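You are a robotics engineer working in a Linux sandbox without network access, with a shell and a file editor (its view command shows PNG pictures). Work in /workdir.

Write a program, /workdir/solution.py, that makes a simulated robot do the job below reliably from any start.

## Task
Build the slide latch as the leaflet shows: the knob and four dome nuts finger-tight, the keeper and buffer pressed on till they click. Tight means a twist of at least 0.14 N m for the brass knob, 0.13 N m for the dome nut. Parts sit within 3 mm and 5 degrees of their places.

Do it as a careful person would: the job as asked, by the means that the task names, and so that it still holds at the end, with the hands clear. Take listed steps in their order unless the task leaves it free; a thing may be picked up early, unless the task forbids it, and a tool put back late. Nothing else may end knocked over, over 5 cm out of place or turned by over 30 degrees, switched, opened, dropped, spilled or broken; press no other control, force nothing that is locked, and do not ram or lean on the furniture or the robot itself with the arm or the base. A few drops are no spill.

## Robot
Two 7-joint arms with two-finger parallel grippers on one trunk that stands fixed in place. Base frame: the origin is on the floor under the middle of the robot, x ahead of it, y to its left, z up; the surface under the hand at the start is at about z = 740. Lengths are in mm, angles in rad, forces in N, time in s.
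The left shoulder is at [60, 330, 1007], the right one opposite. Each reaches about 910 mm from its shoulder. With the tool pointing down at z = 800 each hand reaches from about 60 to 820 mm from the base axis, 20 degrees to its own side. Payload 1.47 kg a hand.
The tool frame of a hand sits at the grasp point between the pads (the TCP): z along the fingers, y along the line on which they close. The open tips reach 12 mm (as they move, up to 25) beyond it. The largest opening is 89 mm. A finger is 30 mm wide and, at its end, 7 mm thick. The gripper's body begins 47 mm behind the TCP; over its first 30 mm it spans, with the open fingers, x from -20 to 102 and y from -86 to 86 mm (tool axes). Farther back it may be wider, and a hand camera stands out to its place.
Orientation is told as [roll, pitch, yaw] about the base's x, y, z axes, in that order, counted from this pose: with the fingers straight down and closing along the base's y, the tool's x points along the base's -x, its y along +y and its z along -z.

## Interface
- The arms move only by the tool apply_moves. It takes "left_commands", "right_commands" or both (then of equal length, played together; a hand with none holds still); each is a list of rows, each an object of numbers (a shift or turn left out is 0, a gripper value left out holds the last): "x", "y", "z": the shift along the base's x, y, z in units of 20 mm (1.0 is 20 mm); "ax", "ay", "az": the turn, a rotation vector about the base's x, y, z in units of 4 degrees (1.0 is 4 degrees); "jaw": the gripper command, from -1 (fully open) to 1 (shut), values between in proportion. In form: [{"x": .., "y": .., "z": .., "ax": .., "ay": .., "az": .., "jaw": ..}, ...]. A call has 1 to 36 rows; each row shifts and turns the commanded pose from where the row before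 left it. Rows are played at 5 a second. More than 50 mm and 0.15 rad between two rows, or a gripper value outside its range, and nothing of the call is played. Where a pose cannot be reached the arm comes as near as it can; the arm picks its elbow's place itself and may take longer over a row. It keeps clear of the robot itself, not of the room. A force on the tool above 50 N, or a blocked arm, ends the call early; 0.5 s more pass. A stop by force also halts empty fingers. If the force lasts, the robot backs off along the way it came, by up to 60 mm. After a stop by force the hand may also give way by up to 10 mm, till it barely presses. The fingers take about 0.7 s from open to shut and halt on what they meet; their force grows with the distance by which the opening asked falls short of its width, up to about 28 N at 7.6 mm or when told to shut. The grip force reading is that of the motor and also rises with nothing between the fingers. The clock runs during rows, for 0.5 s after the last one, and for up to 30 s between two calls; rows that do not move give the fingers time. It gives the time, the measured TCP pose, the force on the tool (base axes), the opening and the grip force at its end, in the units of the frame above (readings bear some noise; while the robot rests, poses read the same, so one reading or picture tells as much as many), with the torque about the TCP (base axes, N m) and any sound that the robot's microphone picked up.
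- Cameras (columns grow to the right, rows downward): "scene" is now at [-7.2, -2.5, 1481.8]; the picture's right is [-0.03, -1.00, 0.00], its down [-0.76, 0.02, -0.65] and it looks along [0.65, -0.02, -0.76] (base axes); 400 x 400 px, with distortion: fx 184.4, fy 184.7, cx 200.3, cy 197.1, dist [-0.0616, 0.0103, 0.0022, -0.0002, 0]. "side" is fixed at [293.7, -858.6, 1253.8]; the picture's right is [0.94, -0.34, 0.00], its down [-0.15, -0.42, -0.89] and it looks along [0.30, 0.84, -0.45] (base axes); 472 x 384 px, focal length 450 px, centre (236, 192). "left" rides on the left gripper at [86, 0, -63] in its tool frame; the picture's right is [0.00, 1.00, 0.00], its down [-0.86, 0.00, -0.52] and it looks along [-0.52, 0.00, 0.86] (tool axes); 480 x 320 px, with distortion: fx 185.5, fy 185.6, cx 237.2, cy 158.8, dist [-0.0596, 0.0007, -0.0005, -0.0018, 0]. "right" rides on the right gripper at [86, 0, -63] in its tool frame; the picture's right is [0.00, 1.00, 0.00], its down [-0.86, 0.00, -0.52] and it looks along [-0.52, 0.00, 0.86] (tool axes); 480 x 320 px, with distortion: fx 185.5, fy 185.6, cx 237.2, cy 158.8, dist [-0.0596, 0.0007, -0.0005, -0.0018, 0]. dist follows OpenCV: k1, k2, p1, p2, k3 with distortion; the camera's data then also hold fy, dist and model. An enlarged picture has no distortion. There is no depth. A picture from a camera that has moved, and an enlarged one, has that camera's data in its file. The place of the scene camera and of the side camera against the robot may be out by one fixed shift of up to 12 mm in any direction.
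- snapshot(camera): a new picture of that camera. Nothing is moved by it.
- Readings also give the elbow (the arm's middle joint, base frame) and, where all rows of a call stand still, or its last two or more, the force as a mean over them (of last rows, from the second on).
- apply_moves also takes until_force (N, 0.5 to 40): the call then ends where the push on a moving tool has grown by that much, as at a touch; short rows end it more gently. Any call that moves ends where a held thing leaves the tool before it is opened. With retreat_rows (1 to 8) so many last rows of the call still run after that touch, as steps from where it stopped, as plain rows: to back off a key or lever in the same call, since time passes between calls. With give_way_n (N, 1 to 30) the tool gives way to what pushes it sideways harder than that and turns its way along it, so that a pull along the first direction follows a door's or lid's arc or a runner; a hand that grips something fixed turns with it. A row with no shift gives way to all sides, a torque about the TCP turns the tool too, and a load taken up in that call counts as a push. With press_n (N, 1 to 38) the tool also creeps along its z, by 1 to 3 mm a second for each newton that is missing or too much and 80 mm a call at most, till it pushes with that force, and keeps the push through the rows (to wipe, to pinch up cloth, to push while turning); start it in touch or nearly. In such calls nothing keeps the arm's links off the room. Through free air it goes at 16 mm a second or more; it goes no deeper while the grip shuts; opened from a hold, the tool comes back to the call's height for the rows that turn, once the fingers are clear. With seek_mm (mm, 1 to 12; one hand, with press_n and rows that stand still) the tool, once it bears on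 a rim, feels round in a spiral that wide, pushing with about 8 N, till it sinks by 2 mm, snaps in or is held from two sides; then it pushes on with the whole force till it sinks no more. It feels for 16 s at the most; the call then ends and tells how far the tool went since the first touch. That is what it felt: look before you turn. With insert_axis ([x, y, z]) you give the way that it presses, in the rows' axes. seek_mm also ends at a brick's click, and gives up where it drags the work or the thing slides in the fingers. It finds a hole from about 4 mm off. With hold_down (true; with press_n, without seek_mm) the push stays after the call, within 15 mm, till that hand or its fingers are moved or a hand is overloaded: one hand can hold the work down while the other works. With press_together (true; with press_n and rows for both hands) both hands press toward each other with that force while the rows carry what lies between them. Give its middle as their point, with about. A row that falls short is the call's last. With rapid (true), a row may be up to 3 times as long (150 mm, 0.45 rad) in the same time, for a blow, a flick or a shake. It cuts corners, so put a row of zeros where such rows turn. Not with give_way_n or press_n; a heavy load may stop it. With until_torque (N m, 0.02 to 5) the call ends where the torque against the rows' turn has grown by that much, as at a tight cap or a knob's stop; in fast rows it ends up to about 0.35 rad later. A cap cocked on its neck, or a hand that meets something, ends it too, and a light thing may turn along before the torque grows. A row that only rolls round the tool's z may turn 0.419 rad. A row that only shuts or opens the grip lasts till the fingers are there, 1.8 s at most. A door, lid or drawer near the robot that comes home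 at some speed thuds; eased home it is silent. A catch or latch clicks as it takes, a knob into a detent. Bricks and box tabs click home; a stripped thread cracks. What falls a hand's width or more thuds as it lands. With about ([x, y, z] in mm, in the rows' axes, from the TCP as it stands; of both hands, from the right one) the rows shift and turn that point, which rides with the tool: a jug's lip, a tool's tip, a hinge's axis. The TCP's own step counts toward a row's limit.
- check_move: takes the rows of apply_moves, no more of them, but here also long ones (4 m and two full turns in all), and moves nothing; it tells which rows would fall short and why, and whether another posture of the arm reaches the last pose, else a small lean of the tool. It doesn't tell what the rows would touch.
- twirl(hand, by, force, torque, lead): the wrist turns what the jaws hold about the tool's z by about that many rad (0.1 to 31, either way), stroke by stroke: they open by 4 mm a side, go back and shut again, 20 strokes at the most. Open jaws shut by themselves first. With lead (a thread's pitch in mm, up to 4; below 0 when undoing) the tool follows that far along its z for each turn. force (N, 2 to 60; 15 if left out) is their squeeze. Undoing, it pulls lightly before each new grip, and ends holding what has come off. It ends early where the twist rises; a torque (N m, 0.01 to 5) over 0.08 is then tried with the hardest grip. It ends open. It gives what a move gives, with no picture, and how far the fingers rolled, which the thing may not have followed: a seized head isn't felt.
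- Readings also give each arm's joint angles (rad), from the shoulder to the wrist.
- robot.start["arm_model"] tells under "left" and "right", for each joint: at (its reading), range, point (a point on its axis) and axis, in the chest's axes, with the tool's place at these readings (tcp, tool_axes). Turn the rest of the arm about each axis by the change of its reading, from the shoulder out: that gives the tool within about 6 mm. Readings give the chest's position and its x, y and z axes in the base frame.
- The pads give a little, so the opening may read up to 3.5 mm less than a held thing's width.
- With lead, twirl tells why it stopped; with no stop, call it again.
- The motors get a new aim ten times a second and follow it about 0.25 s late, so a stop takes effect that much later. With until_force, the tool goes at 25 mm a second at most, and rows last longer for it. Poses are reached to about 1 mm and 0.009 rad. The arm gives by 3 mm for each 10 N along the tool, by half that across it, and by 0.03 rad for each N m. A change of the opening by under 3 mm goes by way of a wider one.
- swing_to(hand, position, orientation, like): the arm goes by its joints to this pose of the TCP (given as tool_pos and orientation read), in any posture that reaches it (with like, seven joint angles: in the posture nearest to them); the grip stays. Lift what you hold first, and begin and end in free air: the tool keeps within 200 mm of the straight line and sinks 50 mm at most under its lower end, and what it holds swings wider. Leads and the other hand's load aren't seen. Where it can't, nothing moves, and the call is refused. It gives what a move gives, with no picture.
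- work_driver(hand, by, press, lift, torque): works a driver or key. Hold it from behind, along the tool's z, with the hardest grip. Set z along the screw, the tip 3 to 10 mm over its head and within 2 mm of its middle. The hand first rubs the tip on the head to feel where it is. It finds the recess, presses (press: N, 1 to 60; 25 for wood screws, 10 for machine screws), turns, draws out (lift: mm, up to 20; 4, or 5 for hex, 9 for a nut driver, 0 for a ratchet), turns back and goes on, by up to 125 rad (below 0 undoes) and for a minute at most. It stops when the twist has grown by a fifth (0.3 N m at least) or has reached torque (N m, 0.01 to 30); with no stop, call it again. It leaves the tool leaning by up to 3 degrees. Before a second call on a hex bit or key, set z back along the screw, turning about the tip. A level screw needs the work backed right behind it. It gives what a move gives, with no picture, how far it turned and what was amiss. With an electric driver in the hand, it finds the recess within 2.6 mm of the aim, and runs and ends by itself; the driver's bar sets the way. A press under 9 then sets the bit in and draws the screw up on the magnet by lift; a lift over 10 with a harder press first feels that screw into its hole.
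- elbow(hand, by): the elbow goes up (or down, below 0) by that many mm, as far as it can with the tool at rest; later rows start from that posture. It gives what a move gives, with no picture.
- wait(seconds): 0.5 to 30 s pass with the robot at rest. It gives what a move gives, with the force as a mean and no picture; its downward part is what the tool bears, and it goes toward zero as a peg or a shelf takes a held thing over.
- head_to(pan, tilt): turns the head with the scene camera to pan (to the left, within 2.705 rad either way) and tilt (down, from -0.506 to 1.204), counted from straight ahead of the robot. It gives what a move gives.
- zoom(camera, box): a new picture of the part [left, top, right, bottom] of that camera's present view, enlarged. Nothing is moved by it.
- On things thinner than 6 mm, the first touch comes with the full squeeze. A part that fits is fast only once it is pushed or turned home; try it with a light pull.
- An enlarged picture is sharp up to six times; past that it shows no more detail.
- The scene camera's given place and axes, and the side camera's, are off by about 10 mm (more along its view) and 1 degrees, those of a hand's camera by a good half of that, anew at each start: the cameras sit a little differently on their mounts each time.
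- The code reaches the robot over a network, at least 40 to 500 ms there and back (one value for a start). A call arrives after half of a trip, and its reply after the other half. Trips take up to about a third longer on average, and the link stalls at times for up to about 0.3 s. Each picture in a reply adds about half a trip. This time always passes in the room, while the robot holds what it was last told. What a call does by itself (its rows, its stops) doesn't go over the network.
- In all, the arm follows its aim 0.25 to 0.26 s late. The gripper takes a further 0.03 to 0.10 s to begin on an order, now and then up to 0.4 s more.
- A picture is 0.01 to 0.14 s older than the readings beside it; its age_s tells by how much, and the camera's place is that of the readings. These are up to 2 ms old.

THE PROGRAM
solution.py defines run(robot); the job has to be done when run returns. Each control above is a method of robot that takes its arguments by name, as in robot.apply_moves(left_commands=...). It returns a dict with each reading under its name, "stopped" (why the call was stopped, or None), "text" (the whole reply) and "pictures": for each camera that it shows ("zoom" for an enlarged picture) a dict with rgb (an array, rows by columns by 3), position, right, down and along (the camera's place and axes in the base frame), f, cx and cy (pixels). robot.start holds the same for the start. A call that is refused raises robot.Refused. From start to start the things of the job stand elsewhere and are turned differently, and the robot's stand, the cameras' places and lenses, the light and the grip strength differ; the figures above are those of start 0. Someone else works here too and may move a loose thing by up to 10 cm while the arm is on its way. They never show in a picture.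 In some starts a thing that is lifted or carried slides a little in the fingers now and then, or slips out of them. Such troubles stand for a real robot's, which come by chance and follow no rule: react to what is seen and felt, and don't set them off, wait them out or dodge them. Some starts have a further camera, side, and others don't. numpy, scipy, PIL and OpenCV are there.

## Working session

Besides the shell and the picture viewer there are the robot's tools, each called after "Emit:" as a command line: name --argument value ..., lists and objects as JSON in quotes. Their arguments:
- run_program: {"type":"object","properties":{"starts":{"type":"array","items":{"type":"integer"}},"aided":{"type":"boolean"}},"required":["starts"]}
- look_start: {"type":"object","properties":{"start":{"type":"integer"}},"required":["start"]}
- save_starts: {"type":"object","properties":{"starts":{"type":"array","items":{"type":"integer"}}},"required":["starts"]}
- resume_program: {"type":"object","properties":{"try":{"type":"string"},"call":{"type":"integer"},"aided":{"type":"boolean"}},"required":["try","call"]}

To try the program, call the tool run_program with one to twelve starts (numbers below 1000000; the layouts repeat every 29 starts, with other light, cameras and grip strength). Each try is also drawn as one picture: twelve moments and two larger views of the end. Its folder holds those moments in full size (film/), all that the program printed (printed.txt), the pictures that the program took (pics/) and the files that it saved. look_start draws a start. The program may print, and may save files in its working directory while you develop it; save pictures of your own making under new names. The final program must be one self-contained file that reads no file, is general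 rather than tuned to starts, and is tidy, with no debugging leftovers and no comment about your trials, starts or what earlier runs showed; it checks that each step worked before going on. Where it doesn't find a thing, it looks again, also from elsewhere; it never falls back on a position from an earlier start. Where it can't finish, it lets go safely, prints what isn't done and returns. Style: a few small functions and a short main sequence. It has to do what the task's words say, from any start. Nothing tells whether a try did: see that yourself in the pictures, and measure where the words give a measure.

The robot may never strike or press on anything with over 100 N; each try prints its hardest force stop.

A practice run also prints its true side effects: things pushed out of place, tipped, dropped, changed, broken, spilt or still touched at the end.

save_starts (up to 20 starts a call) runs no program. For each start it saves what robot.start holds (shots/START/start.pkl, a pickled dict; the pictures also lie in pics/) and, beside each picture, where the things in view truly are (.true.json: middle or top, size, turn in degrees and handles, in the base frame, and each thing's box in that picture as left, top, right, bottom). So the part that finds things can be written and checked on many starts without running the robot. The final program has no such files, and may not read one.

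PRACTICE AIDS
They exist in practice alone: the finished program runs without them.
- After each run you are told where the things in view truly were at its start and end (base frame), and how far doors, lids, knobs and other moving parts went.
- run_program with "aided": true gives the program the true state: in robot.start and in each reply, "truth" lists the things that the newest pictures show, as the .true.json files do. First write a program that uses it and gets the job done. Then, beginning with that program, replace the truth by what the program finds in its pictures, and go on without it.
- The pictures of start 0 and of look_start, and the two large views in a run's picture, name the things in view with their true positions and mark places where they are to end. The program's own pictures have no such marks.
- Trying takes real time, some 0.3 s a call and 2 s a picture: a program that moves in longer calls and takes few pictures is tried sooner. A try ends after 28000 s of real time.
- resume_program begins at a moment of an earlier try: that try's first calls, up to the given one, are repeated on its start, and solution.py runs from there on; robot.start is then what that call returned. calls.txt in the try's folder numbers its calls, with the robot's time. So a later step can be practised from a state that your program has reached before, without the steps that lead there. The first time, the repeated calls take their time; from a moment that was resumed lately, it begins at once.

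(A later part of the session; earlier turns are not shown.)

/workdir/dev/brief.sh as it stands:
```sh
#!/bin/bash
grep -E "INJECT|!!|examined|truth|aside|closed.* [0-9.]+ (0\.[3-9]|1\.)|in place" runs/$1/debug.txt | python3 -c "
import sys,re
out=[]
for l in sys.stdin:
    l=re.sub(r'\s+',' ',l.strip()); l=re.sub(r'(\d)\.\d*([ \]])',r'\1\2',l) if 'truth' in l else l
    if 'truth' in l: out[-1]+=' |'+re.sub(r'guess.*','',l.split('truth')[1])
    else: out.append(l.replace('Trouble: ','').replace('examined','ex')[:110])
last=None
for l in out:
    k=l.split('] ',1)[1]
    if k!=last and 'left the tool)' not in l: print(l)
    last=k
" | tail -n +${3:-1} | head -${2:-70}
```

Emit:
run_program --starts '[152,181,125,126,127,128,129,130]' --aided true

```text
start 152: the program ran to its end; ended at 2182 s after 907 calls; force stops 0; side effects: none; picture: runs/041_start152/film.png
truly, at the start (base frame, mm): nylon liner middle [832.0, 167.0, 748.0], turned -57.0 degrees; bolt guide middle [724.0, 111.0, 751.0], turned 57.0 degrees; nylon liner middle [641.0, 16.0, 748.0], turned -76.0 degrees; bolt guide middle [615.0, 93.0, 751.0], turned 152.0 degrees; slide bar middle [814.0, -107.0, 748.0], turned 103.0 degrees; brass knob middle [641.0, -146.0, 760.0], turned 44.0 degrees; dome nut middle [594.0, -339.0, 749.0], turned -156.0 degrees; dome nut middle [598.0, -67.0, 749.0], turned -158.0 degrees; dome nut middle [526.0, -180.0, 749.0], turned -43.0 degrees; dome nut middle [551.0, -92.0, 749.0], turned -98.0 degrees; brass keeper middle [747.0, -336.0, 751.0], turned 112.0 degrees; rubber buffer middle [562.0, -247.0, 749.0], turned 86.0 degrees
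truly, at the end (base frame, mm): nylon liner middle [725.0, -175.0, 780.0], turned -90.0 degrees; bolt guide middle [726.0, -175.0, 786.0], turned 90.0 degrees; nylon liner middle [725.0, -84.0, 780.0], turned -90.0 degrees; bolt guide middle [725.0, -85.0, 786.0], turned -91.0 degrees; slide bar middle [725.0, -130.0, 785.0], turned -90.0 degrees; brass knob middle [641.0, -146.0, 760.0], turned 44.0 degrees; dome nut middle [797.0, -141.0, 748.0], turned -177.0 degrees; dome nut middle [572.0, -95.0, 749.0], turned -156.0 degrees; dome nut middle [753.0, -85.0, 806.0], turned 43.0 degrees; dome nut middle [810.0, -123.0, 748.0], turned -63.0 degrees; brass keeper middle [747.0, -336.0, 751.0], turned 112.0 degrees; rubber buffer middle [562.0, -247.0, 749.0], turned 86.0 degrees; combination spanner middle [560.0, 445.0, 757.0], turned -90.0 degrees; spanner rest middle [560.0, 445.0, 747.0], turned -90.0 degrees; scrap tray middle [570.0, 670.0, 754.0], turned -90.0 degrees; cheek plate middle [720.0, 423.0, 818.0], turned -90.0 degrees
Stopped, since the dome nut could not be fitted. Not fitted: dome nut, dome nut, dome nut, knob, buffer, keeper.
RESULT ['dome nut', 'dome nut', 'dome nut', 'knob', 'buffer', 'keeper'] worst 105.9 t 2182.0
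calls 907 pictures 197 real s 2927

start 181: the program ran to its end; ended at 3212 s after 1388 calls; force stops 0; side effects: none; picture: runs/041_start181/film.png
truly, at the start (base frame, mm): nylon liner middle [832.0, 167.0, 748.0], turned -57.0 degrees; bolt guide middle [724.0, 111.0, 751.0], turned 57.0 degrees; nylon liner middle [641.0, 16.0, 748.0], turned -76.0 degrees; bolt guide middle [615.0, 93.0, 751.0], turned 152.0 degrees; slide bar middle [814.0, -107.0, 748.0], turned 103.0 degrees; brass knob middle [641.0, -146.0, 760.0], turned 44.0 degrees; dome nut middle [594.0, -339.0, 749.0], turned -156.0 degrees; dome nut middle [598.0, -67.0, 749.0], turned -158.0 degrees; dome nut middle [526.0, -180.0, 749.0], turned -43.0 degrees; dome nut middle [551.0, -92.0, 749.0], turned -98.0 degrees; brass keeper middle [747.0, -336.0, 751.0], turned 112.0 degrees; rubber buffer middle [562.0, -247.0, 749.0], turned 86.0 degrees; cracked wheel middle [645.0, 280.0, 751.0], turned -90.0 degrees; combination spanner middle [560.0, 445.0, 757.0], turned -90.0 degrees; spanner rest middle [560.0, 445.0, 747.0], turned -90.0 degrees; cheek plate middle [720.0, 423.0, 818.0], turned -90.0 degrees
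truly, at the end (base frame, mm): nylon liner middle [725.0, -176.0, 780.0], turned -90.0 degrees; bolt guide middle [724.0, -85.0, 786.0], turned 89.0 degrees; nylon liner middle [725.0, -85.0, 780.0], turned -90.0 degrees; bolt guide middle [725.0, -175.0, 786.0], turned -91.0 degrees; slide bar middle [725.0, -130.0, 785.0], turned -90.0 degrees; brass knob middle [641.0, -146.0, 760.0], turned 44.0 degrees; dome nut middle [753.0, -85.0, 806.0], turned -16.0 degrees; dome nut middle [753.0, -175.0, 806.0], turned -17.0 degrees; dome nut middle [697.0, -85.0, 806.0], turned 103.0 degrees; dome nut middle [658.0, -177.0, 749.0], turned 132.0 degrees; brass keeper middle [747.0, -336.0, 751.0], turned 112.0 degrees; rubber buffer middle [562.0, -247.0, 749.0], turned 86.0 degrees; combination spanner middle [560.0, 445.0, 757.0], turned -90.0 degrees; spanner rest middle [560.0, 445.0, 747.0], turned -90.0 degrees; scrap tray middle [570.0, 670.0, 754.0], turned -90.0 degrees; axle nut middle [720.0, 455.0, 826.0], turned -90.0 degrees
Stopped, since the dome nut could not be fitted. Not fitted: dome nut, knob, buffer, keeper.
RESULT ['dome nut', 'knob', 'buffer', 'keeper'] worst 99 t 3211.8
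calls 1388 pictures 306 real s 3376

start 125: the program ran to its end; ended at 2155 s after 917 calls; force stops 0; side effects: none; picture: runs/041_start125/film.png
truly, at the start (base frame, mm): nylon liner middle [753.0, 88.0, 748.0], turned -51.0 degrees; bolt guide middle [545.0, 281.0, 751.0], turned 22.0 degrees; nylon liner middle [458.0, -5.0, 748.0], turned -59.0 degrees; bolt guide middle [764.0, 273.0, 751.0], turned -46.0 degrees; slide bar middle [551.0, 108.0, 748.0], turned 127.0 degrees; brass knob middle [865.0, -217.0, 760.0], turned 124.0 degrees; dome nut middle [431.0, -154.0, 749.0], turned -29.0 degrees; dome nut middle [649.0, -270.0, 749.0], turned -146.0 degrees; dome nut middle [458.0, -326.0, 749.0], turned 156.0 degrees; dome nut middle [759.0, -183.0, 749.0], turned 137.0 degrees; brass keeper middle [587.0, -48.0, 751.0], turned -24.0 degrees; rubber buffer middle [514.0, -80.0, 749.0], turned 24.0 degrees; cracked wheel middle [595.0, 380.0, 751.0], turned -90.0 degrees
truly, at the end (base frame, mm): nylon liner middle [675.0, -75.0, 780.0], turned -90.0 degrees; bolt guide middle [675.0, 14.0, 786.0], turned -90.0 degrees; nylon liner middle [675.0, 15.0, 780.0], turned -90.0 degrees; bolt guide middle [675.0, -75.0, 786.0], turned -91.0 degrees; slide bar middle [676.0, -32.0, 785.0], turned 90.0 degrees; brass knob middle [865.0, -217.0, 760.0], turned 124.0 degrees; dome nut middle [593.0, -183.0, 748.0], turned -25.0 degrees; dome nut middle [703.0, 15.0, 806.0], turned -17.0 degrees; dome nut middle [604.0, -167.0, 748.0], turned 36.0 degrees; dome nut middle [703.0, -75.0, 806.0], turned -77.0 degrees; brass keeper middle [587.0, -48.0, 751.0], turned -24.0 degrees; rubber buffer middle [514.0, -80.0, 749.0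], turned 24.0 degrees; combination spanner middle [510.0, 545.0, 757.0], turned -90.0 degrees; spanner rest middle [510.0, 545.0, 747.0], turned -90.0 degrees; cracked wheel middle [595.0, 380.0, 751.0], turned -90.0 degrees; axle nut middle [670.0, 491.0, 826.0], turned -90.0 degrees
Stopped, since the dome nut could not be fitted. Not fitted: dome nut, dome nut, knob, buffer, keeper.
RESULT ['dome nut', 'dome nut', 'knob', 'buffer', 'keeper'] worst 99 t 2154.8
calls 917 pictures 177 real s 2893

start 126: the program ran to its end; ended at 2426 s after 1059 calls; force stops 0; side effects: none; picture: runs/041_start126/film.png
truly, at the start (base frame, mm): nylon liner middle [666.0, -36.0, 748.0], turned -107.0 degrees; bolt guide middle [425.0, 180.0, 751.0], turned 80.0 degrees; nylon liner middle [587.0, 251.0, 748.0], turned -153.0 degrees; bolt guide middle [531.0, 170.0, 751.0], turned -27.0 degrees; slide bar middle [449.0, -9.0, 748.0], turned 41.0 degrees; brass knob middle [334.0, -192.0, 760.0], turned 73.0 degrees; dome nut middle [408.0, -196.0, 749.0], turned 142.0 degrees; dome nut middle [454.0, -175.0, 749.0], turned -159.0 degrees; dome nut middle [639.0, -364.0, 749.0], turned -12.0 degrees; dome nut middle [679.0, -326.0, 749.0], turned -169.0 degrees; brass keeper middle [466.0, -283.0, 751.0], turned -63.0 degrees; rubber buffer middle [693.0, 41.0, 749.0], turned 151.0 degrees; cracked wheel middle [495.0, 330.0, 751.0], turned -90.0 degrees; axle nut middle [570.0, 441.0, 826.0], turned -90.0 degrees; cheek plate middle [570.0, 473.0, 818.0], turned -90.0 degrees
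truly, at the end (base frame, mm): nylon liner middle [576.0, -35.0, 780.0], turned -90.0 degrees; bolt guide middle [576.0, -124.0, 786.0], turned -90.0 degrees; nylon liner middle [575.0, -125.0, 780.0], turned 90.0 degrees; bolt guide middle [576.0, -35.0, 786.0], turned -90.0 degrees; slide bar middle [575.0, -79.0, 785.0], turned 90.0 degrees; brass knob middle [334.0, -192.0, 760.0], turned 73.0 degrees; dome nut middle [603.0, -35.0, 806.0], turned -75.0 degrees; dome nut middle [547.0, -35.0, 806.0], turned -46.0 degrees; dome nut middle [603.0, -125.0, 806.0], turned 105.0 degrees; dome nut middle [737.0, -19.0, 748.0], turned -68.0 degrees; brass keeper middle [466.0, -283.0, 751.0], turned -63.0 degrees; rubber buffer middle [693.0, 41.0, 749.0], turned 151.0 degrees; combination spanner middle [410.0, 495.0, 757.0], turned -90.0 degrees; spanner rest middle [410.0, 495.0, 747.0], turned -90.0 degrees; axle nut middle [570.0, 505.0, 826.0], turned -90.0 degrees; axle nut middle [570.0, 441.0, 826.0], turned -90.0 degrees
Stopped, since the dome nut could not be fitted. Not fitted: dome nut, knob, buffer, keeper.
RESULT ['dome nut', 'knob', 'buffer', 'keeper'] worst 99 t 2425.5
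calls 1059 pictures 218 real s 2884

start 127: the program ran to its end; ended at 4118 s after 1548 calls; force stops 0; side effects: none; picture: runs/041_start127/film.png
truly, at the start (base frame, mm): nylon liner middle [410.0, -128.0, 748.0], turned -90.0 degrees; bolt guide middle [600.0, 315.0, 751.0], turned -123.0 degrees; nylon liner middle [412.0, 132.0, 748.0], turned -20.0 degrees; bolt guide middle [424.0, 334.0, 751.0], turned -160.0 degrees; slide bar middle [460.0, 24.0, 748.0], turned 161.0 degrees; brass knob middle [484.0, -238.0, 760.0], turned 72.0 degrees; dome nut middle [545.0, -50.0, 749.0], turned -104.0 degrees; dome nut middle [524.0, -134.0, 749.0], turned -174.0 degrees; dome nut middle [610.0, -154.0, 749.0], turned 95.0 degrees; dome nut middle [585.0, -309.0, 749.0], turned 74.0 degrees; brass keeper middle [698.0, -189.0, 751.0], turned 143.0 degrees; rubber buffer middle [497.0, 191.0, 749.0], turned 70.0 degrees; cracked wheel middle [545.0, 430.0, 751.0], turned -90.0 degrees
truly, at the end (base frame, mm): nylon liner middle [356.0, -34.0, 748.0], turned 110.0 degrees; bolt guide middle [624.0, -25.0, 786.0], turned -91.0 degrees; nylon liner middle [625.0, 65.0, 780.0], turned 89.0 degrees; bolt guide middle [625.0, 65.0, 786.0], turned -90.0 degrees; slide bar middle [623.0, 19.0, 784.0], turned 87.0 degrees; brass knob middle [623.0, 19.0, 806.0], turned 93.0 degrees; dome nut middle [653.0, 65.0, 806.0], turned 14.0 degrees; dome nut middle [597.0, -25.0, 806.0], turned -17.0 degrees; dome nut middle [597.0, 65.0, 806.0], turned -166.0 degrees; dome nut middle [653.0, -25.0, 806.0], turned -135.0 degrees; brass keeper middle [625.0, -88.0, 786.0], turned -90.0 degrees; rubber buffer middle [625.0, 136.0, 784.0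], turned 8.0 degrees; combination spanner middle [460.0, 595.0, 757.0], turned -90.0 degrees; spanner rest middle [460.0, 595.0, 747.0], turned -90.0 degrees; cracked wheel middle [545.0, 430.0, 751.0], turned -90.0 degrees; axle nut middle [620.0, 541.0, 826.0], turned -90.0 degrees
RESULT ['liner'] worst 90.0 t 4117.9
calls 1548 pictures 307 real s 4582

start 128: the program ran to its end; ended at 2484 s after 1115 calls; force stops 0; side effects: none; picture: runs/041_start128/film.png
truly, at the start (base frame, mm): nylon liner middle [757.0, 377.0, 748.0], turned -78.0 degrees; bolt guide middle [413.0, 290.0, 751.0], turned 118.0 degrees; nylon liner middle [661.0, 228.0, 748.0], turned 34.0 degrees; bolt guide middle [563.0, 232.0, 751.0], turned 109.0 degrees; slide bar middle [536.0, -67.0, 748.0], turned 74.0 degrees; brass knob middle [463.0, -220.0, 760.0], turned 118.0 degrees; dome nut middle [668.0, -221.0, 749.0], turned -135.0 degrees; dome nut middle [399.0, 75.0, 749.0], turned 108.0 degrees; dome nut middle [411.0, -197.0, 749.0], turned -67.0 degrees; dome nut middle [663.0, -157.0, 749.0], turned 108.0 degrees; brass keeper middle [599.0, -224.0, 751.0], turned -124.0 degrees; rubber buffer middle [479.0, 73.0, 749.0], turned -132.0 degrees; cracked wheel middle [545.0, 430.0, 751.0], turned -90.0 degrees; axle nut middle [620.0, 541.0, 826.0], turned -90.0 degrees
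truly, at the end (base frame, mm): nylon liner middle [625.0, -25.0, 780.0], turned 89.0 degrees; bolt guide middle [625.0, 65.0, 786.0], turned -90.0 degrees; nylon liner middle [626.0, 65.0, 780.0], turned 90.0 degrees; bolt guide middle [625.0, -25.0, 786.0], turned 90.0 degrees; slide bar middle [626.0, 21.0, 785.0], turned 90.0 degrees; brass knob middle [626.0, 21.0, 807.0], turned 180.0 degrees; dome nut middle [653.0, 65.0, 806.0], turned 14.0 degrees; dome nut middle [597.0, 65.0, 806.0], turned -47.0 degrees; dome nut middle [597.0, -25.0, 806.0], turned 74.0 degrees; dome nut middle [653.0, -25.0, 806.0], turned 164.0 degrees; brass keeper middle [625.0, -88.0, 786.0], turned -90.0 degrees; rubber buffer middle [625.0, 136.0, 784.0], turned 179.0 degrees; combination spanner middle [460.0, 595.0, 757.0], turned -90.0 degrees; spanner rest middle [460.0, 595.0, 747.0], turned -90.0 degrees; cracked wheel middle [545.0, 430.0, 751.0], turned -90.0 degrees; axle nut middle [620.0, 541.0, 826.0], turned -90.0 degrees
RESULT ok worst 1.4 t 2483.7
calls 1115 pictures 222 real s 2671

start 129: the program ran to its end; ended at 2061 s after 916 calls; force stops 0; side effects: none; picture: runs/041_start129/film.png
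truly, at the start (base frame, mm): nylon liner middle [440.0, -52.0, 748.0], turned 21.0 degrees; bolt guide middle [539.0, 136.0, 751.0], turned 173.0 degrees; nylon liner middle [761.0, 242.0, 748.0], turned -170.0 degrees; bolt guide middle [668.0, 286.0, 751.0], turned -48.0 degrees; slide bar middle [544.0, -38.0, 748.0], turned -67.0 degrees; brass knob middle [494.0, -198.0, 760.0], turned -175.0 degrees; dome nut middle [610.0, 140.0, 749.0], turned 126.0 degrees; dome nut middle [482.0, -302.0, 749.0], turned 64.0 degrees; dome nut middle [605.0, -218.0, 749.0], turned -163.0 degrees; dome nut middle [556.0, -251.0, 749.0], turned 123.0 degrees; brass keeper middle [766.0, -74.0, 751.0], turned 90.0 degrees; rubber buffer middle [468.0, 198.0, 749.0], turned -28.0 degrees; cracked wheel middle [595.0, 380.0, 751.0], turned -90.0 degrees
truly, at the end (base frame, mm): nylon liner middle [676.0, 15.0, 780.0], turned 90.0 degrees; bolt guide middle [676.0, 15.0, 786.0], turned -90.0 degrees; nylon liner middle [674.0, -75.0, 780.0], turned -90.0 degrees; bolt guide middle [674.0, -75.0, 786.0], turned -90.0 degrees; slide bar middle [675.0, -30.0, 785.0], turned -91.0 degrees; brass knob middle [675.0, -30.0, 807.0], turned -131.0 degrees; dome nut middle [703.0, 15.0, 806.0], turned -106.0 degrees; dome nut middle [647.0, 15.0, 806.0], turned 72.0 degrees; dome nut middle [703.0, -75.0, 806.0], turned -17.0 degrees; dome nut middle [647.0, -75.0, 806.0], turned -138.0 degrees; brass keeper middle [675.0, -138.0, 786.0], turned 90.0 degrees; rubber buffer middle [675.0, 86.0, 784.0], turned -58.0 degrees; combination spanner middle [510.0, 545.0, 757.0], turned -90.0 degrees; spanner rest middle [510.0, 545.0, 747.0], turned -90.0 degrees; cracked wheel middle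 [595.0, 380.0, 751.0], turned -90.0 degrees; axle nut middle [670.0, 491.0, 826.0], turned -90.0 degrees
RESULT ok worst 1.0 t 2060.7
calls 916 pictures 165 real s 2190

start 130: the program ran to its end; ended at 3105 s after 1098 calls; force stops 0; side effects: none; picture: runs/041_start130/film.png
truly, at the start (base frame, mm): nylon liner middle [342.0, 181.0, 748.0], turned -146.0 degrees; bolt guide middle [435.0, 87.0, 751.0], turned 92.0 degrees; nylon liner middle [533.0, 278.0, 748.0], turned -27.0 degrees; bolt guide middle [526.0, 183.0, 751.0], turned 49.0 degrees; slide bar middle [417.0, -38.0, 748.0], turned 81.0 degrees; brass knob middle [662.0, -56.0, 760.0], turned 108.0 degrees; dome nut middle [496.0, -44.0, 749.0], turned -35.0 degrees; dome nut middle [449.0, -230.0, 749.0], turned -67.0 degrees; dome nut middle [364.0, -251.0, 749.0], turned 177.0 degrees; dome nut middle [640.0, -320.0, 749.0], turned -49.0 degrees; brass keeper middle [614.0, -256.0, 751.0], turned -73.0 degrees; rubber buffer middle [341.0, 99.0, 749.0], turned -164.0 degrees; cracked wheel middle [495.0, 380.0, 751.0], turned -90.0 degrees; axle nut middle [570.0, 491.0, 826.0], turned -90.0 degrees; cheek plate middle [570.0, 523.0, 818.0], turned -90.0 degrees; combination spanner middle [410.0, 545.0, 757.0], turned -90.0 degrees
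truly, at the end (base frame, mm): nylon liner middle [574.0, 15.0, 780.0], turned -90.0 degrees; bolt guide middle [574.0, 15.0, 786.0], turned 89.0 degrees; nylon liner middle [575.0, -75.0, 780.0], turned -89.0 degrees; bolt guide middle [576.0, -74.0, 786.0], turned -90.0 degrees; slide bar middle [575.0, -30.0, 785.0], turned 91.0 degrees; brass knob middle [662.0, -56.0, 760.0], turned 108.0 degrees; dome nut middle [603.0, 15.0, 806.0], turned 105.0 degrees; dome nut middle [598.0, -99.0, 783.0], turned 89.0 degrees; dome nut middle [364.0, -251.0, 749.0], turned 177.0 degrees; dome nut middle [640.0, -320.0, 749.0], turned -49.0 degrees; brass keeper middle [614.0, -256.0, 751.0], turned -73.0 degrees; rubber buffer middle [341.0, 99.0, 749.0], turned -164.0 degrees; combination spanner middle [410.0, 545.0, 757.0], turned -90.0 degrees; spanner rest middle [410.0, 545.0, 747.0], turned -90.0 degrees; axle nut middle [570.0, 491.0, 826.0], turned -90.0 degrees; cheek plate middle [570.0, 523.0, 818.0], turned -90.0 degrees
Stopped, since the dome nut could not be fitted. Not fitted: dome nut, dome nut, dome nut, knob, buffer, keeper.
RESULT ['dome nut', 'dome nut', 'dome nut', 'knob', 'buffer', 'keeper'] worst 106.0 t 3104.6
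calls 1098 pictures 238 real s 4532
```

```bash
cd /workdir; for s in 152 181 125; do echo "== $s"; dev/brief.sh 041_start$s 400 | awk '/INJECT dome/{f=1} f' | cut -c1-115 | awk '{k=$0; sub(/^\[[0-9]+\] /,"",k); if (k ~ /^!!/) {c[k]++; if (c[k]>2) next}; print}' | head -26; done
```

```text
== 152
[565] INJECT dome nut [ 724. -131. 821.] lean 0.6
[584] ex dome nut 0.9 [ 526.34 -179.97 749.27] tilt 1 | [526.0, -180.0, 749] tilt 0 yaw -43 
[696] ex dome nut 0.89 [550.7 -91.76 749.38] tilt 2 | [551.0, -92.0, 749] tilt 0 yaw -98 
[712] INJECT dome nut [ 719. -161. 821.] lean 0.6
[733] ex dome nut 0.88 [ 797.2 -141.49 748.04] tilt 108 | [797.0, -141.0, 748] tilt 108 yaw -177 
[733] !! no hand can get at the dome nut.
[750] ex dome nut 0.86 [ 797.07 -141.43 747.98] tilt 108 | [797.0, -141.0, 748] tilt 108 yaw -177 
[750] !! no hand can get at the dome nut.
[767] ex dome nut 0.85 [ 797.14 -141.39 748.11] tilt 108 | [797.0, -141.0, 748] tilt 108 yaw -177 
[785] ex dome nut 0.89 [ 797.19 -141.41 747.74] tilt 108 | [797.0, -141.0, 748] tilt 108 yaw -177 
[801] ex dome nut 0.87 [ 797.27 -141.56 748.16] tilt 108 | [797.0, -141.0, 748] tilt 108 yaw -177 
[818] ex dome nut 0.89 [ 797.44 -141.57 747.98] tilt 108 | [797.0, -141.0, 748] tilt 108 yaw -177 
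[834] ex dome nut 0.89 [ 797.05 -141.47 747.91] tilt 107 | [797.0, -141.0, 748] tilt 108 yaw -177 
[850] ex dome nut 0.9 [ 797.21 -141.49 748.01] tilt 108 | [797.0, -141.0, 748] tilt 108 yaw -177 
[867] ex dome nut 0.87 [ 797.22 -141.54 748.1 ] tilt 108 | [797.0, -141.0, 748] tilt 108 yaw -177 
[884] ex dome nut 0.87 [ 797.07 -141.52 748.24] tilt 108 | [797.0, -141.0, 748] tilt 108 yaw -177 
[901] ex dome nut 0.89 [ 797.18 -141.5 747.91] tilt 108 | [797.0, -141.0, 748] tilt 108 yaw -177 
[903] !! Stopped, since the dome nut could not be fitted. Not fitted: dome nut, dome nut, dome nut, knob, buff
[907] !! RESULT ['dome nut', 'dome nut', 'dome nut', 'knob', 'buffer', 'keeper'] worst 105.9 t 2182.0
[907] !! calls 907 pictures 197 real s 2927
== 181
[758] INJECT dome nut [650. -96. 821.] lean 0.3
[777] ex dome nut 0.87 [ 526.37 -180.07 749. ] tilt 0 | [526.0, -180.0, 749] tilt 0 yaw -43 
[791] !! the right hand did not get where it should (stopped in row 10 (right hand): the held thing left the t
[810] ex dome nut 0.83 [ 580.55 -151.9 748.7 ] tilt 3 | [580.0, -152.0, 749] tilt 0 yaw -32 
[887] ex dome nut 0.86 [640.73 -72.68 747.6 ] tilt 105 | [641.0, -73.0, 748] tilt 105 yaw -112 
[891] closed 19.5 18.5 1.7 0.14 WaistGrip
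[891] aside [520. -74.39] drop -0.7 tilt 90 90 hand 0.13
[908] ex dome nut 0.91 [519.1 -65.74 748.32] tilt 91 | [519.0, -66.0, 748] tilt 90 yaw 0 
[915] closed 19.8 18.5 1.4 0.19 WaistGrip
[915] aside [520. -65.] drop 3.9 tilt 0 14 hand 1.15
[934] ex dome nut 0.91 [518.69 -64.49 749. ] tilt 1 | [519.0, -65.0, 749] tilt 0 yaw -120 
[947] INJECT dome nut [ 652. -148. 820.] lean 0.0
[966] ex dome nut 0.69 [ 657.89 -178.23 747.43] tilt 2 | [658.0, -177.0, 749] tilt 0 yaw 132 
[966] !! no hand can get at the dome nut.
[982] ex dome nut 0.72 [ 657.47 -177.29 749.12] tilt 9 | [658.0, -177.0, 749] tilt 0 yaw 132 
[982] !! no hand can get at the dome nut.
[1001] ex dome nut 0.85 [ 657.73 -177.37 749.05] tilt 0 | [658.0, -177.0, 749] tilt 0 yaw 132 
[1020] ex dome nut 0.63 [ 658.05 -177.73 748.37] tilt 15 | [658.0, -177.0, 749] tilt 0 yaw 132 
[1077] ex dome nut 0.43 [ 658.47 -179.38 745.26] tilt 1 | [658.0, -177.0, 749] tilt 0 yaw 132 
[1086] ex dome nut 0.43 [ 952.66 -337.25 758.49] tilt 106 | [753.0, -175.0, 806] tilt 0 yaw -17 
[1096] ex dome nut 0.63 [644.83 280.51 759.34] tilt 29 | [697.0, -85.0, 806] tilt 0 yaw 103 
[1096] !! no dome nut is to be seen.
[1166] ex dome nut 0.74 [ 657.83 -177.35 748.67] tilt 6 | [658.0, -177.0, 749] tilt 0 yaw 132 
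[1186] ex dome nut 0.81 [ 657.66 -177.41 749.38] tilt 7 | [658.0, -177.0, 749] tilt 0 yaw 132 
[1204] ex dome nut 0.43 [ 658.6 -178.96 745.35] tilt 1 | [658.0, -177.0, 749] tilt 0 yaw 132 
[1263] ex dome nut 0.85 [ 657.93 -177.36 749.23] tilt 1 | [658.0, -177.0, 749] tilt 0 yaw 132 
== 125
[404] INJECT dome nut [ 558. -187. 775.] lean 0.3
[425] ex dome nut 0.88 [ 648.74 -269.61 749.41] tilt 1 | [649.0, -270.0, 749] tilt 0 yaw -146 
[533] ex dome nut 0.89 [ 430.68 -153.46 749.57] tilt 1 | [431.0, -154.0, 749] tilt 0 yaw -29 
[545] INJECT dome nut [684. -81. 822.] lean -0.45
[563] ex dome nut 0.91 [ 759.47 -183.2 749.19] tilt 1 | [759.0, -183.0, 749] tilt 0 yaw 137 
[634] ex dome nut 0.86 [ 604.5 -166.76 748.34] tilt 90 | [604.0, -167.0, 748] tilt 90 yaw 36 
[638] !! something is in the fingers' way.
[655] ex dome nut 0.9 [ 604.38 -166.84 748.57] tilt 91 | [604.0, -167.0, 748] tilt 90 yaw 36 
[659] closed 0.0 21.6 0.6 0.6 Pinch
[659] !! the fingers missed the dome nut.
[678] ex dome nut 0.87 [ 604.32 -166.91 748.91] tilt 89 | [604.0, -167.0, 748] tilt 90 yaw 36 
[685] !! the fingers missed the dome nut.
[704] ex dome nut 0.89 [ 604.29 -166.78 748.4 ] tilt 90 | [604.0, -167.0, 748] tilt 90 yaw 36 
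[710] closed 0.1 21.6 0.6 0.6 Pinch
[728] ex dome nut 0.88 [ 604.39 -166.85 748.28] tilt 91 | [604.0, -167.0, 748] tilt 90 yaw 36 
[754] ex dome nut 0.91 [ 604.42 -166.76 748.29] tilt 91 | [604.0, -167.0, 748] tilt 90 yaw 36 
[761] closed 0.0 21.7 0.6 0.6 Pinch
[778] ex dome nut 0.87 [ 604.38 -166.8 749.04] tilt 89 | [604.0, -167.0, 748] tilt 90 yaw 36 
[802] ex dome nut 0.87 [ 604.34 -166.83 748.37] tilt 90 | [604.0, -167.0, 748] tilt 90 yaw 36 
[809] closed 0.0 21.6 0.6 0.6 Pinch
[827] ex dome nut 0.89 [ 604.46 -166.74 748.34] tilt 90 | [604.0, -167.0, 748] tilt 90 yaw 36 
[851] ex dome nut 0.81 [ 604.23 -166.67 748.37] tilt 89 | [604.0, -167.0, 748] tilt 90 yaw 36 
[859] closed 0.0 21.6 0.6 0.6 Pinch
[877] ex dome nut 0.86 [ 604.53 -166.85 748.24] tilt 90 | [604.0, -167.0, 748] tilt 90 yaw 36 
[903] ex dome nut 0.87 [ 604.55 -166.85 748.85] tilt 91 | [604.0, -167.0, 748] tilt 90 yaw 36 
[910] closed 0.0 21.6 0.6 0.6 Pinch
```

```bash
cd /workdir; ls; ls dev dev/src; wc -l dev/src/*; ls runs 2>/dev/null | tail -20
```

```text
dev
pics
runs
shots
solution.py
start0
dev:
brief.sh
build.sh
data
dbg0.py
dbg1.py
debug.py
e1.py
e2.py
e3.py
e4.py
e5.py
e6.py
e7.py
e8.py
ed.py
ev.py
events.py
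final.py
heard.py
i1.py
inject.py
lib0.py
load.py
mont.py
res.py
showev.py
showlog.py
showviews.py
src
src_026
src_029
src_033
src_039
src_old
t10.py
t11.py
t12.py
t13.py
t4.py
t5.py
t6.py
t7.py
t8.py
t9.py
t_id.py
t_mc.py
t_near.py
t_plan.py
t_rescue.py
t_scan.py
t_spot.py
t_truth.py
vis0.py
x0.py
x1.py
x2.py

dev/src:
1_geometry.py
2_shapes.py
3_vision.py
4_arms.py
5_base.py
6_bench.py
7_plan.py
8_handling.py
9_main.py
  107 dev/src/1_geometry.py
  259 dev/src/2_shapes.py
  193 dev/src/3_vision.py
  188 dev/src/4_arms.py
   60 dev/src/5_base.py
  301 dev/src/6_bench.py
  270 dev/src/7_plan.py
  398 dev/src/8_handling.py
  164 dev/src/9_main.py
 1940 total
034_start118
034_start119
034_start120
034_start121
034_start122
035_start117
036_start121
037_start121
038_start119
039_start121
040_start123
040_start124
041_start125
041_start126
041_start127
041_start128
041_start129
041_start130
041_start152
041_start181
```

```bash
cd /workdir; cat dev/brief.sh; cat dev/build.sh; cat dev/final.py | head -80
```

```text
#!/bin/bash
grep -E "INJECT|!!|examined|truth|aside|closed.* [0-9.]+ (0\.[3-9]|1\.)|in place" runs/$1/debug.txt | python3 -c "
import sys,re
out=[]
for l in sys.stdin:
    l=re.sub(r'\s+',' ',l.strip()); l=re.sub(r'(\d)\.\d*([ \]])',r'\1\2',l) if 'truth' in l else l
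    if 'truth' in l: out[-1]+=' |'+re.sub(r'guess.*','',l.split('truth')[1])
    else: out.append(l.replace('Trouble: ','').replace('examined','ex')[:110])
last=None
for l in out:
    k=l.split('] ',1)[1]
    if k!=last and 'left the tool)' not in l: print(l)
    last=k
" | tail -n +${3:-1} | head -${2:-70}
#!/bin/bash
# usage: build.sh MAXDIGIT extra.py...
cd /workdir; n=$1; shift
(for f in dev/src/[1-$n]*.py; do cat $f; echo; echo; done; cat "$@" dev/debug.py) > solution.py
python3 -m py_compile solution.py && rm -rf __pycache__
import glob, re
text = '\n\n\n'.join(open(f).read().strip('\n') for f in sorted(glob.glob('/workdir/dev/src/*.py'))) + '\n'
text = ''.join(l for l in text.splitlines(True) if 'debug(' not in l)
text = re.sub(r'\n{4,}', '\n\n\n', text)
open('/workdir/solution.py', 'w').write(text)
compile(text, 'solution.py', 'exec')
for n, l in enumerate(text.splitlines(), 1):
    if len(l) > 120: print('long', n, len(l), l.strip()[:70])
import ast
tree = ast.parse(text)
loads = [n.id for n in ast.walk(tree) if isinstance(n, ast.Name) and isinstance(n.ctx, ast.Load)]
attrs = [n.attr for n in ast.walk(tree) if isinstance(n, ast.Attribute) and isinstance(n.ctx, ast.Load)]
for node in ast.walk(tree):
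    if isinstance(node, (ast.FunctionDef, ast.ClassDef)) and node.name not in loads + attrs and not node.name.startswith('__'):
        print('unused def', node.name)
    if isinstance(node, (ast.Import, ast.ImportFrom)):
        for a in node.names:
            if (a.asname or a.name) not in loads: print('unused import', a.name)
    if isinstance(node, ast.FunctionDef):
        names = [n for n in ast.walk(node) if isinstance(n, ast.Name)]
        used = {n.id for n in names if isinstance(n.ctx, ast.Load)}
        for v in {n.id for n in names if isinstance(n.ctx, ast.Store)} | {a.arg for a in node.args.args}:
            if v not in used and v not in ('_', 'self'): print('unused var', node.name, v)
        if node.end_lineno - node.lineno > 22: print('big', node.name, node.end_lineno - node.lineno)
for node in tree.body:
    if isinstance(node, ast.Assign):
        for n in ast.walk(node.targets[0]):
            if isinstance(n, ast.Name) and n.id not in loads: print('unused const', n.id)
for n in ast.walk(tree):
    if isinstance(n, ast.Attribute) and isinstance(n.ctx, ast.Store) and n.attr not in attrs: print('unused attr', n.attr)
print(len(text.splitlines()), 'lines')
```

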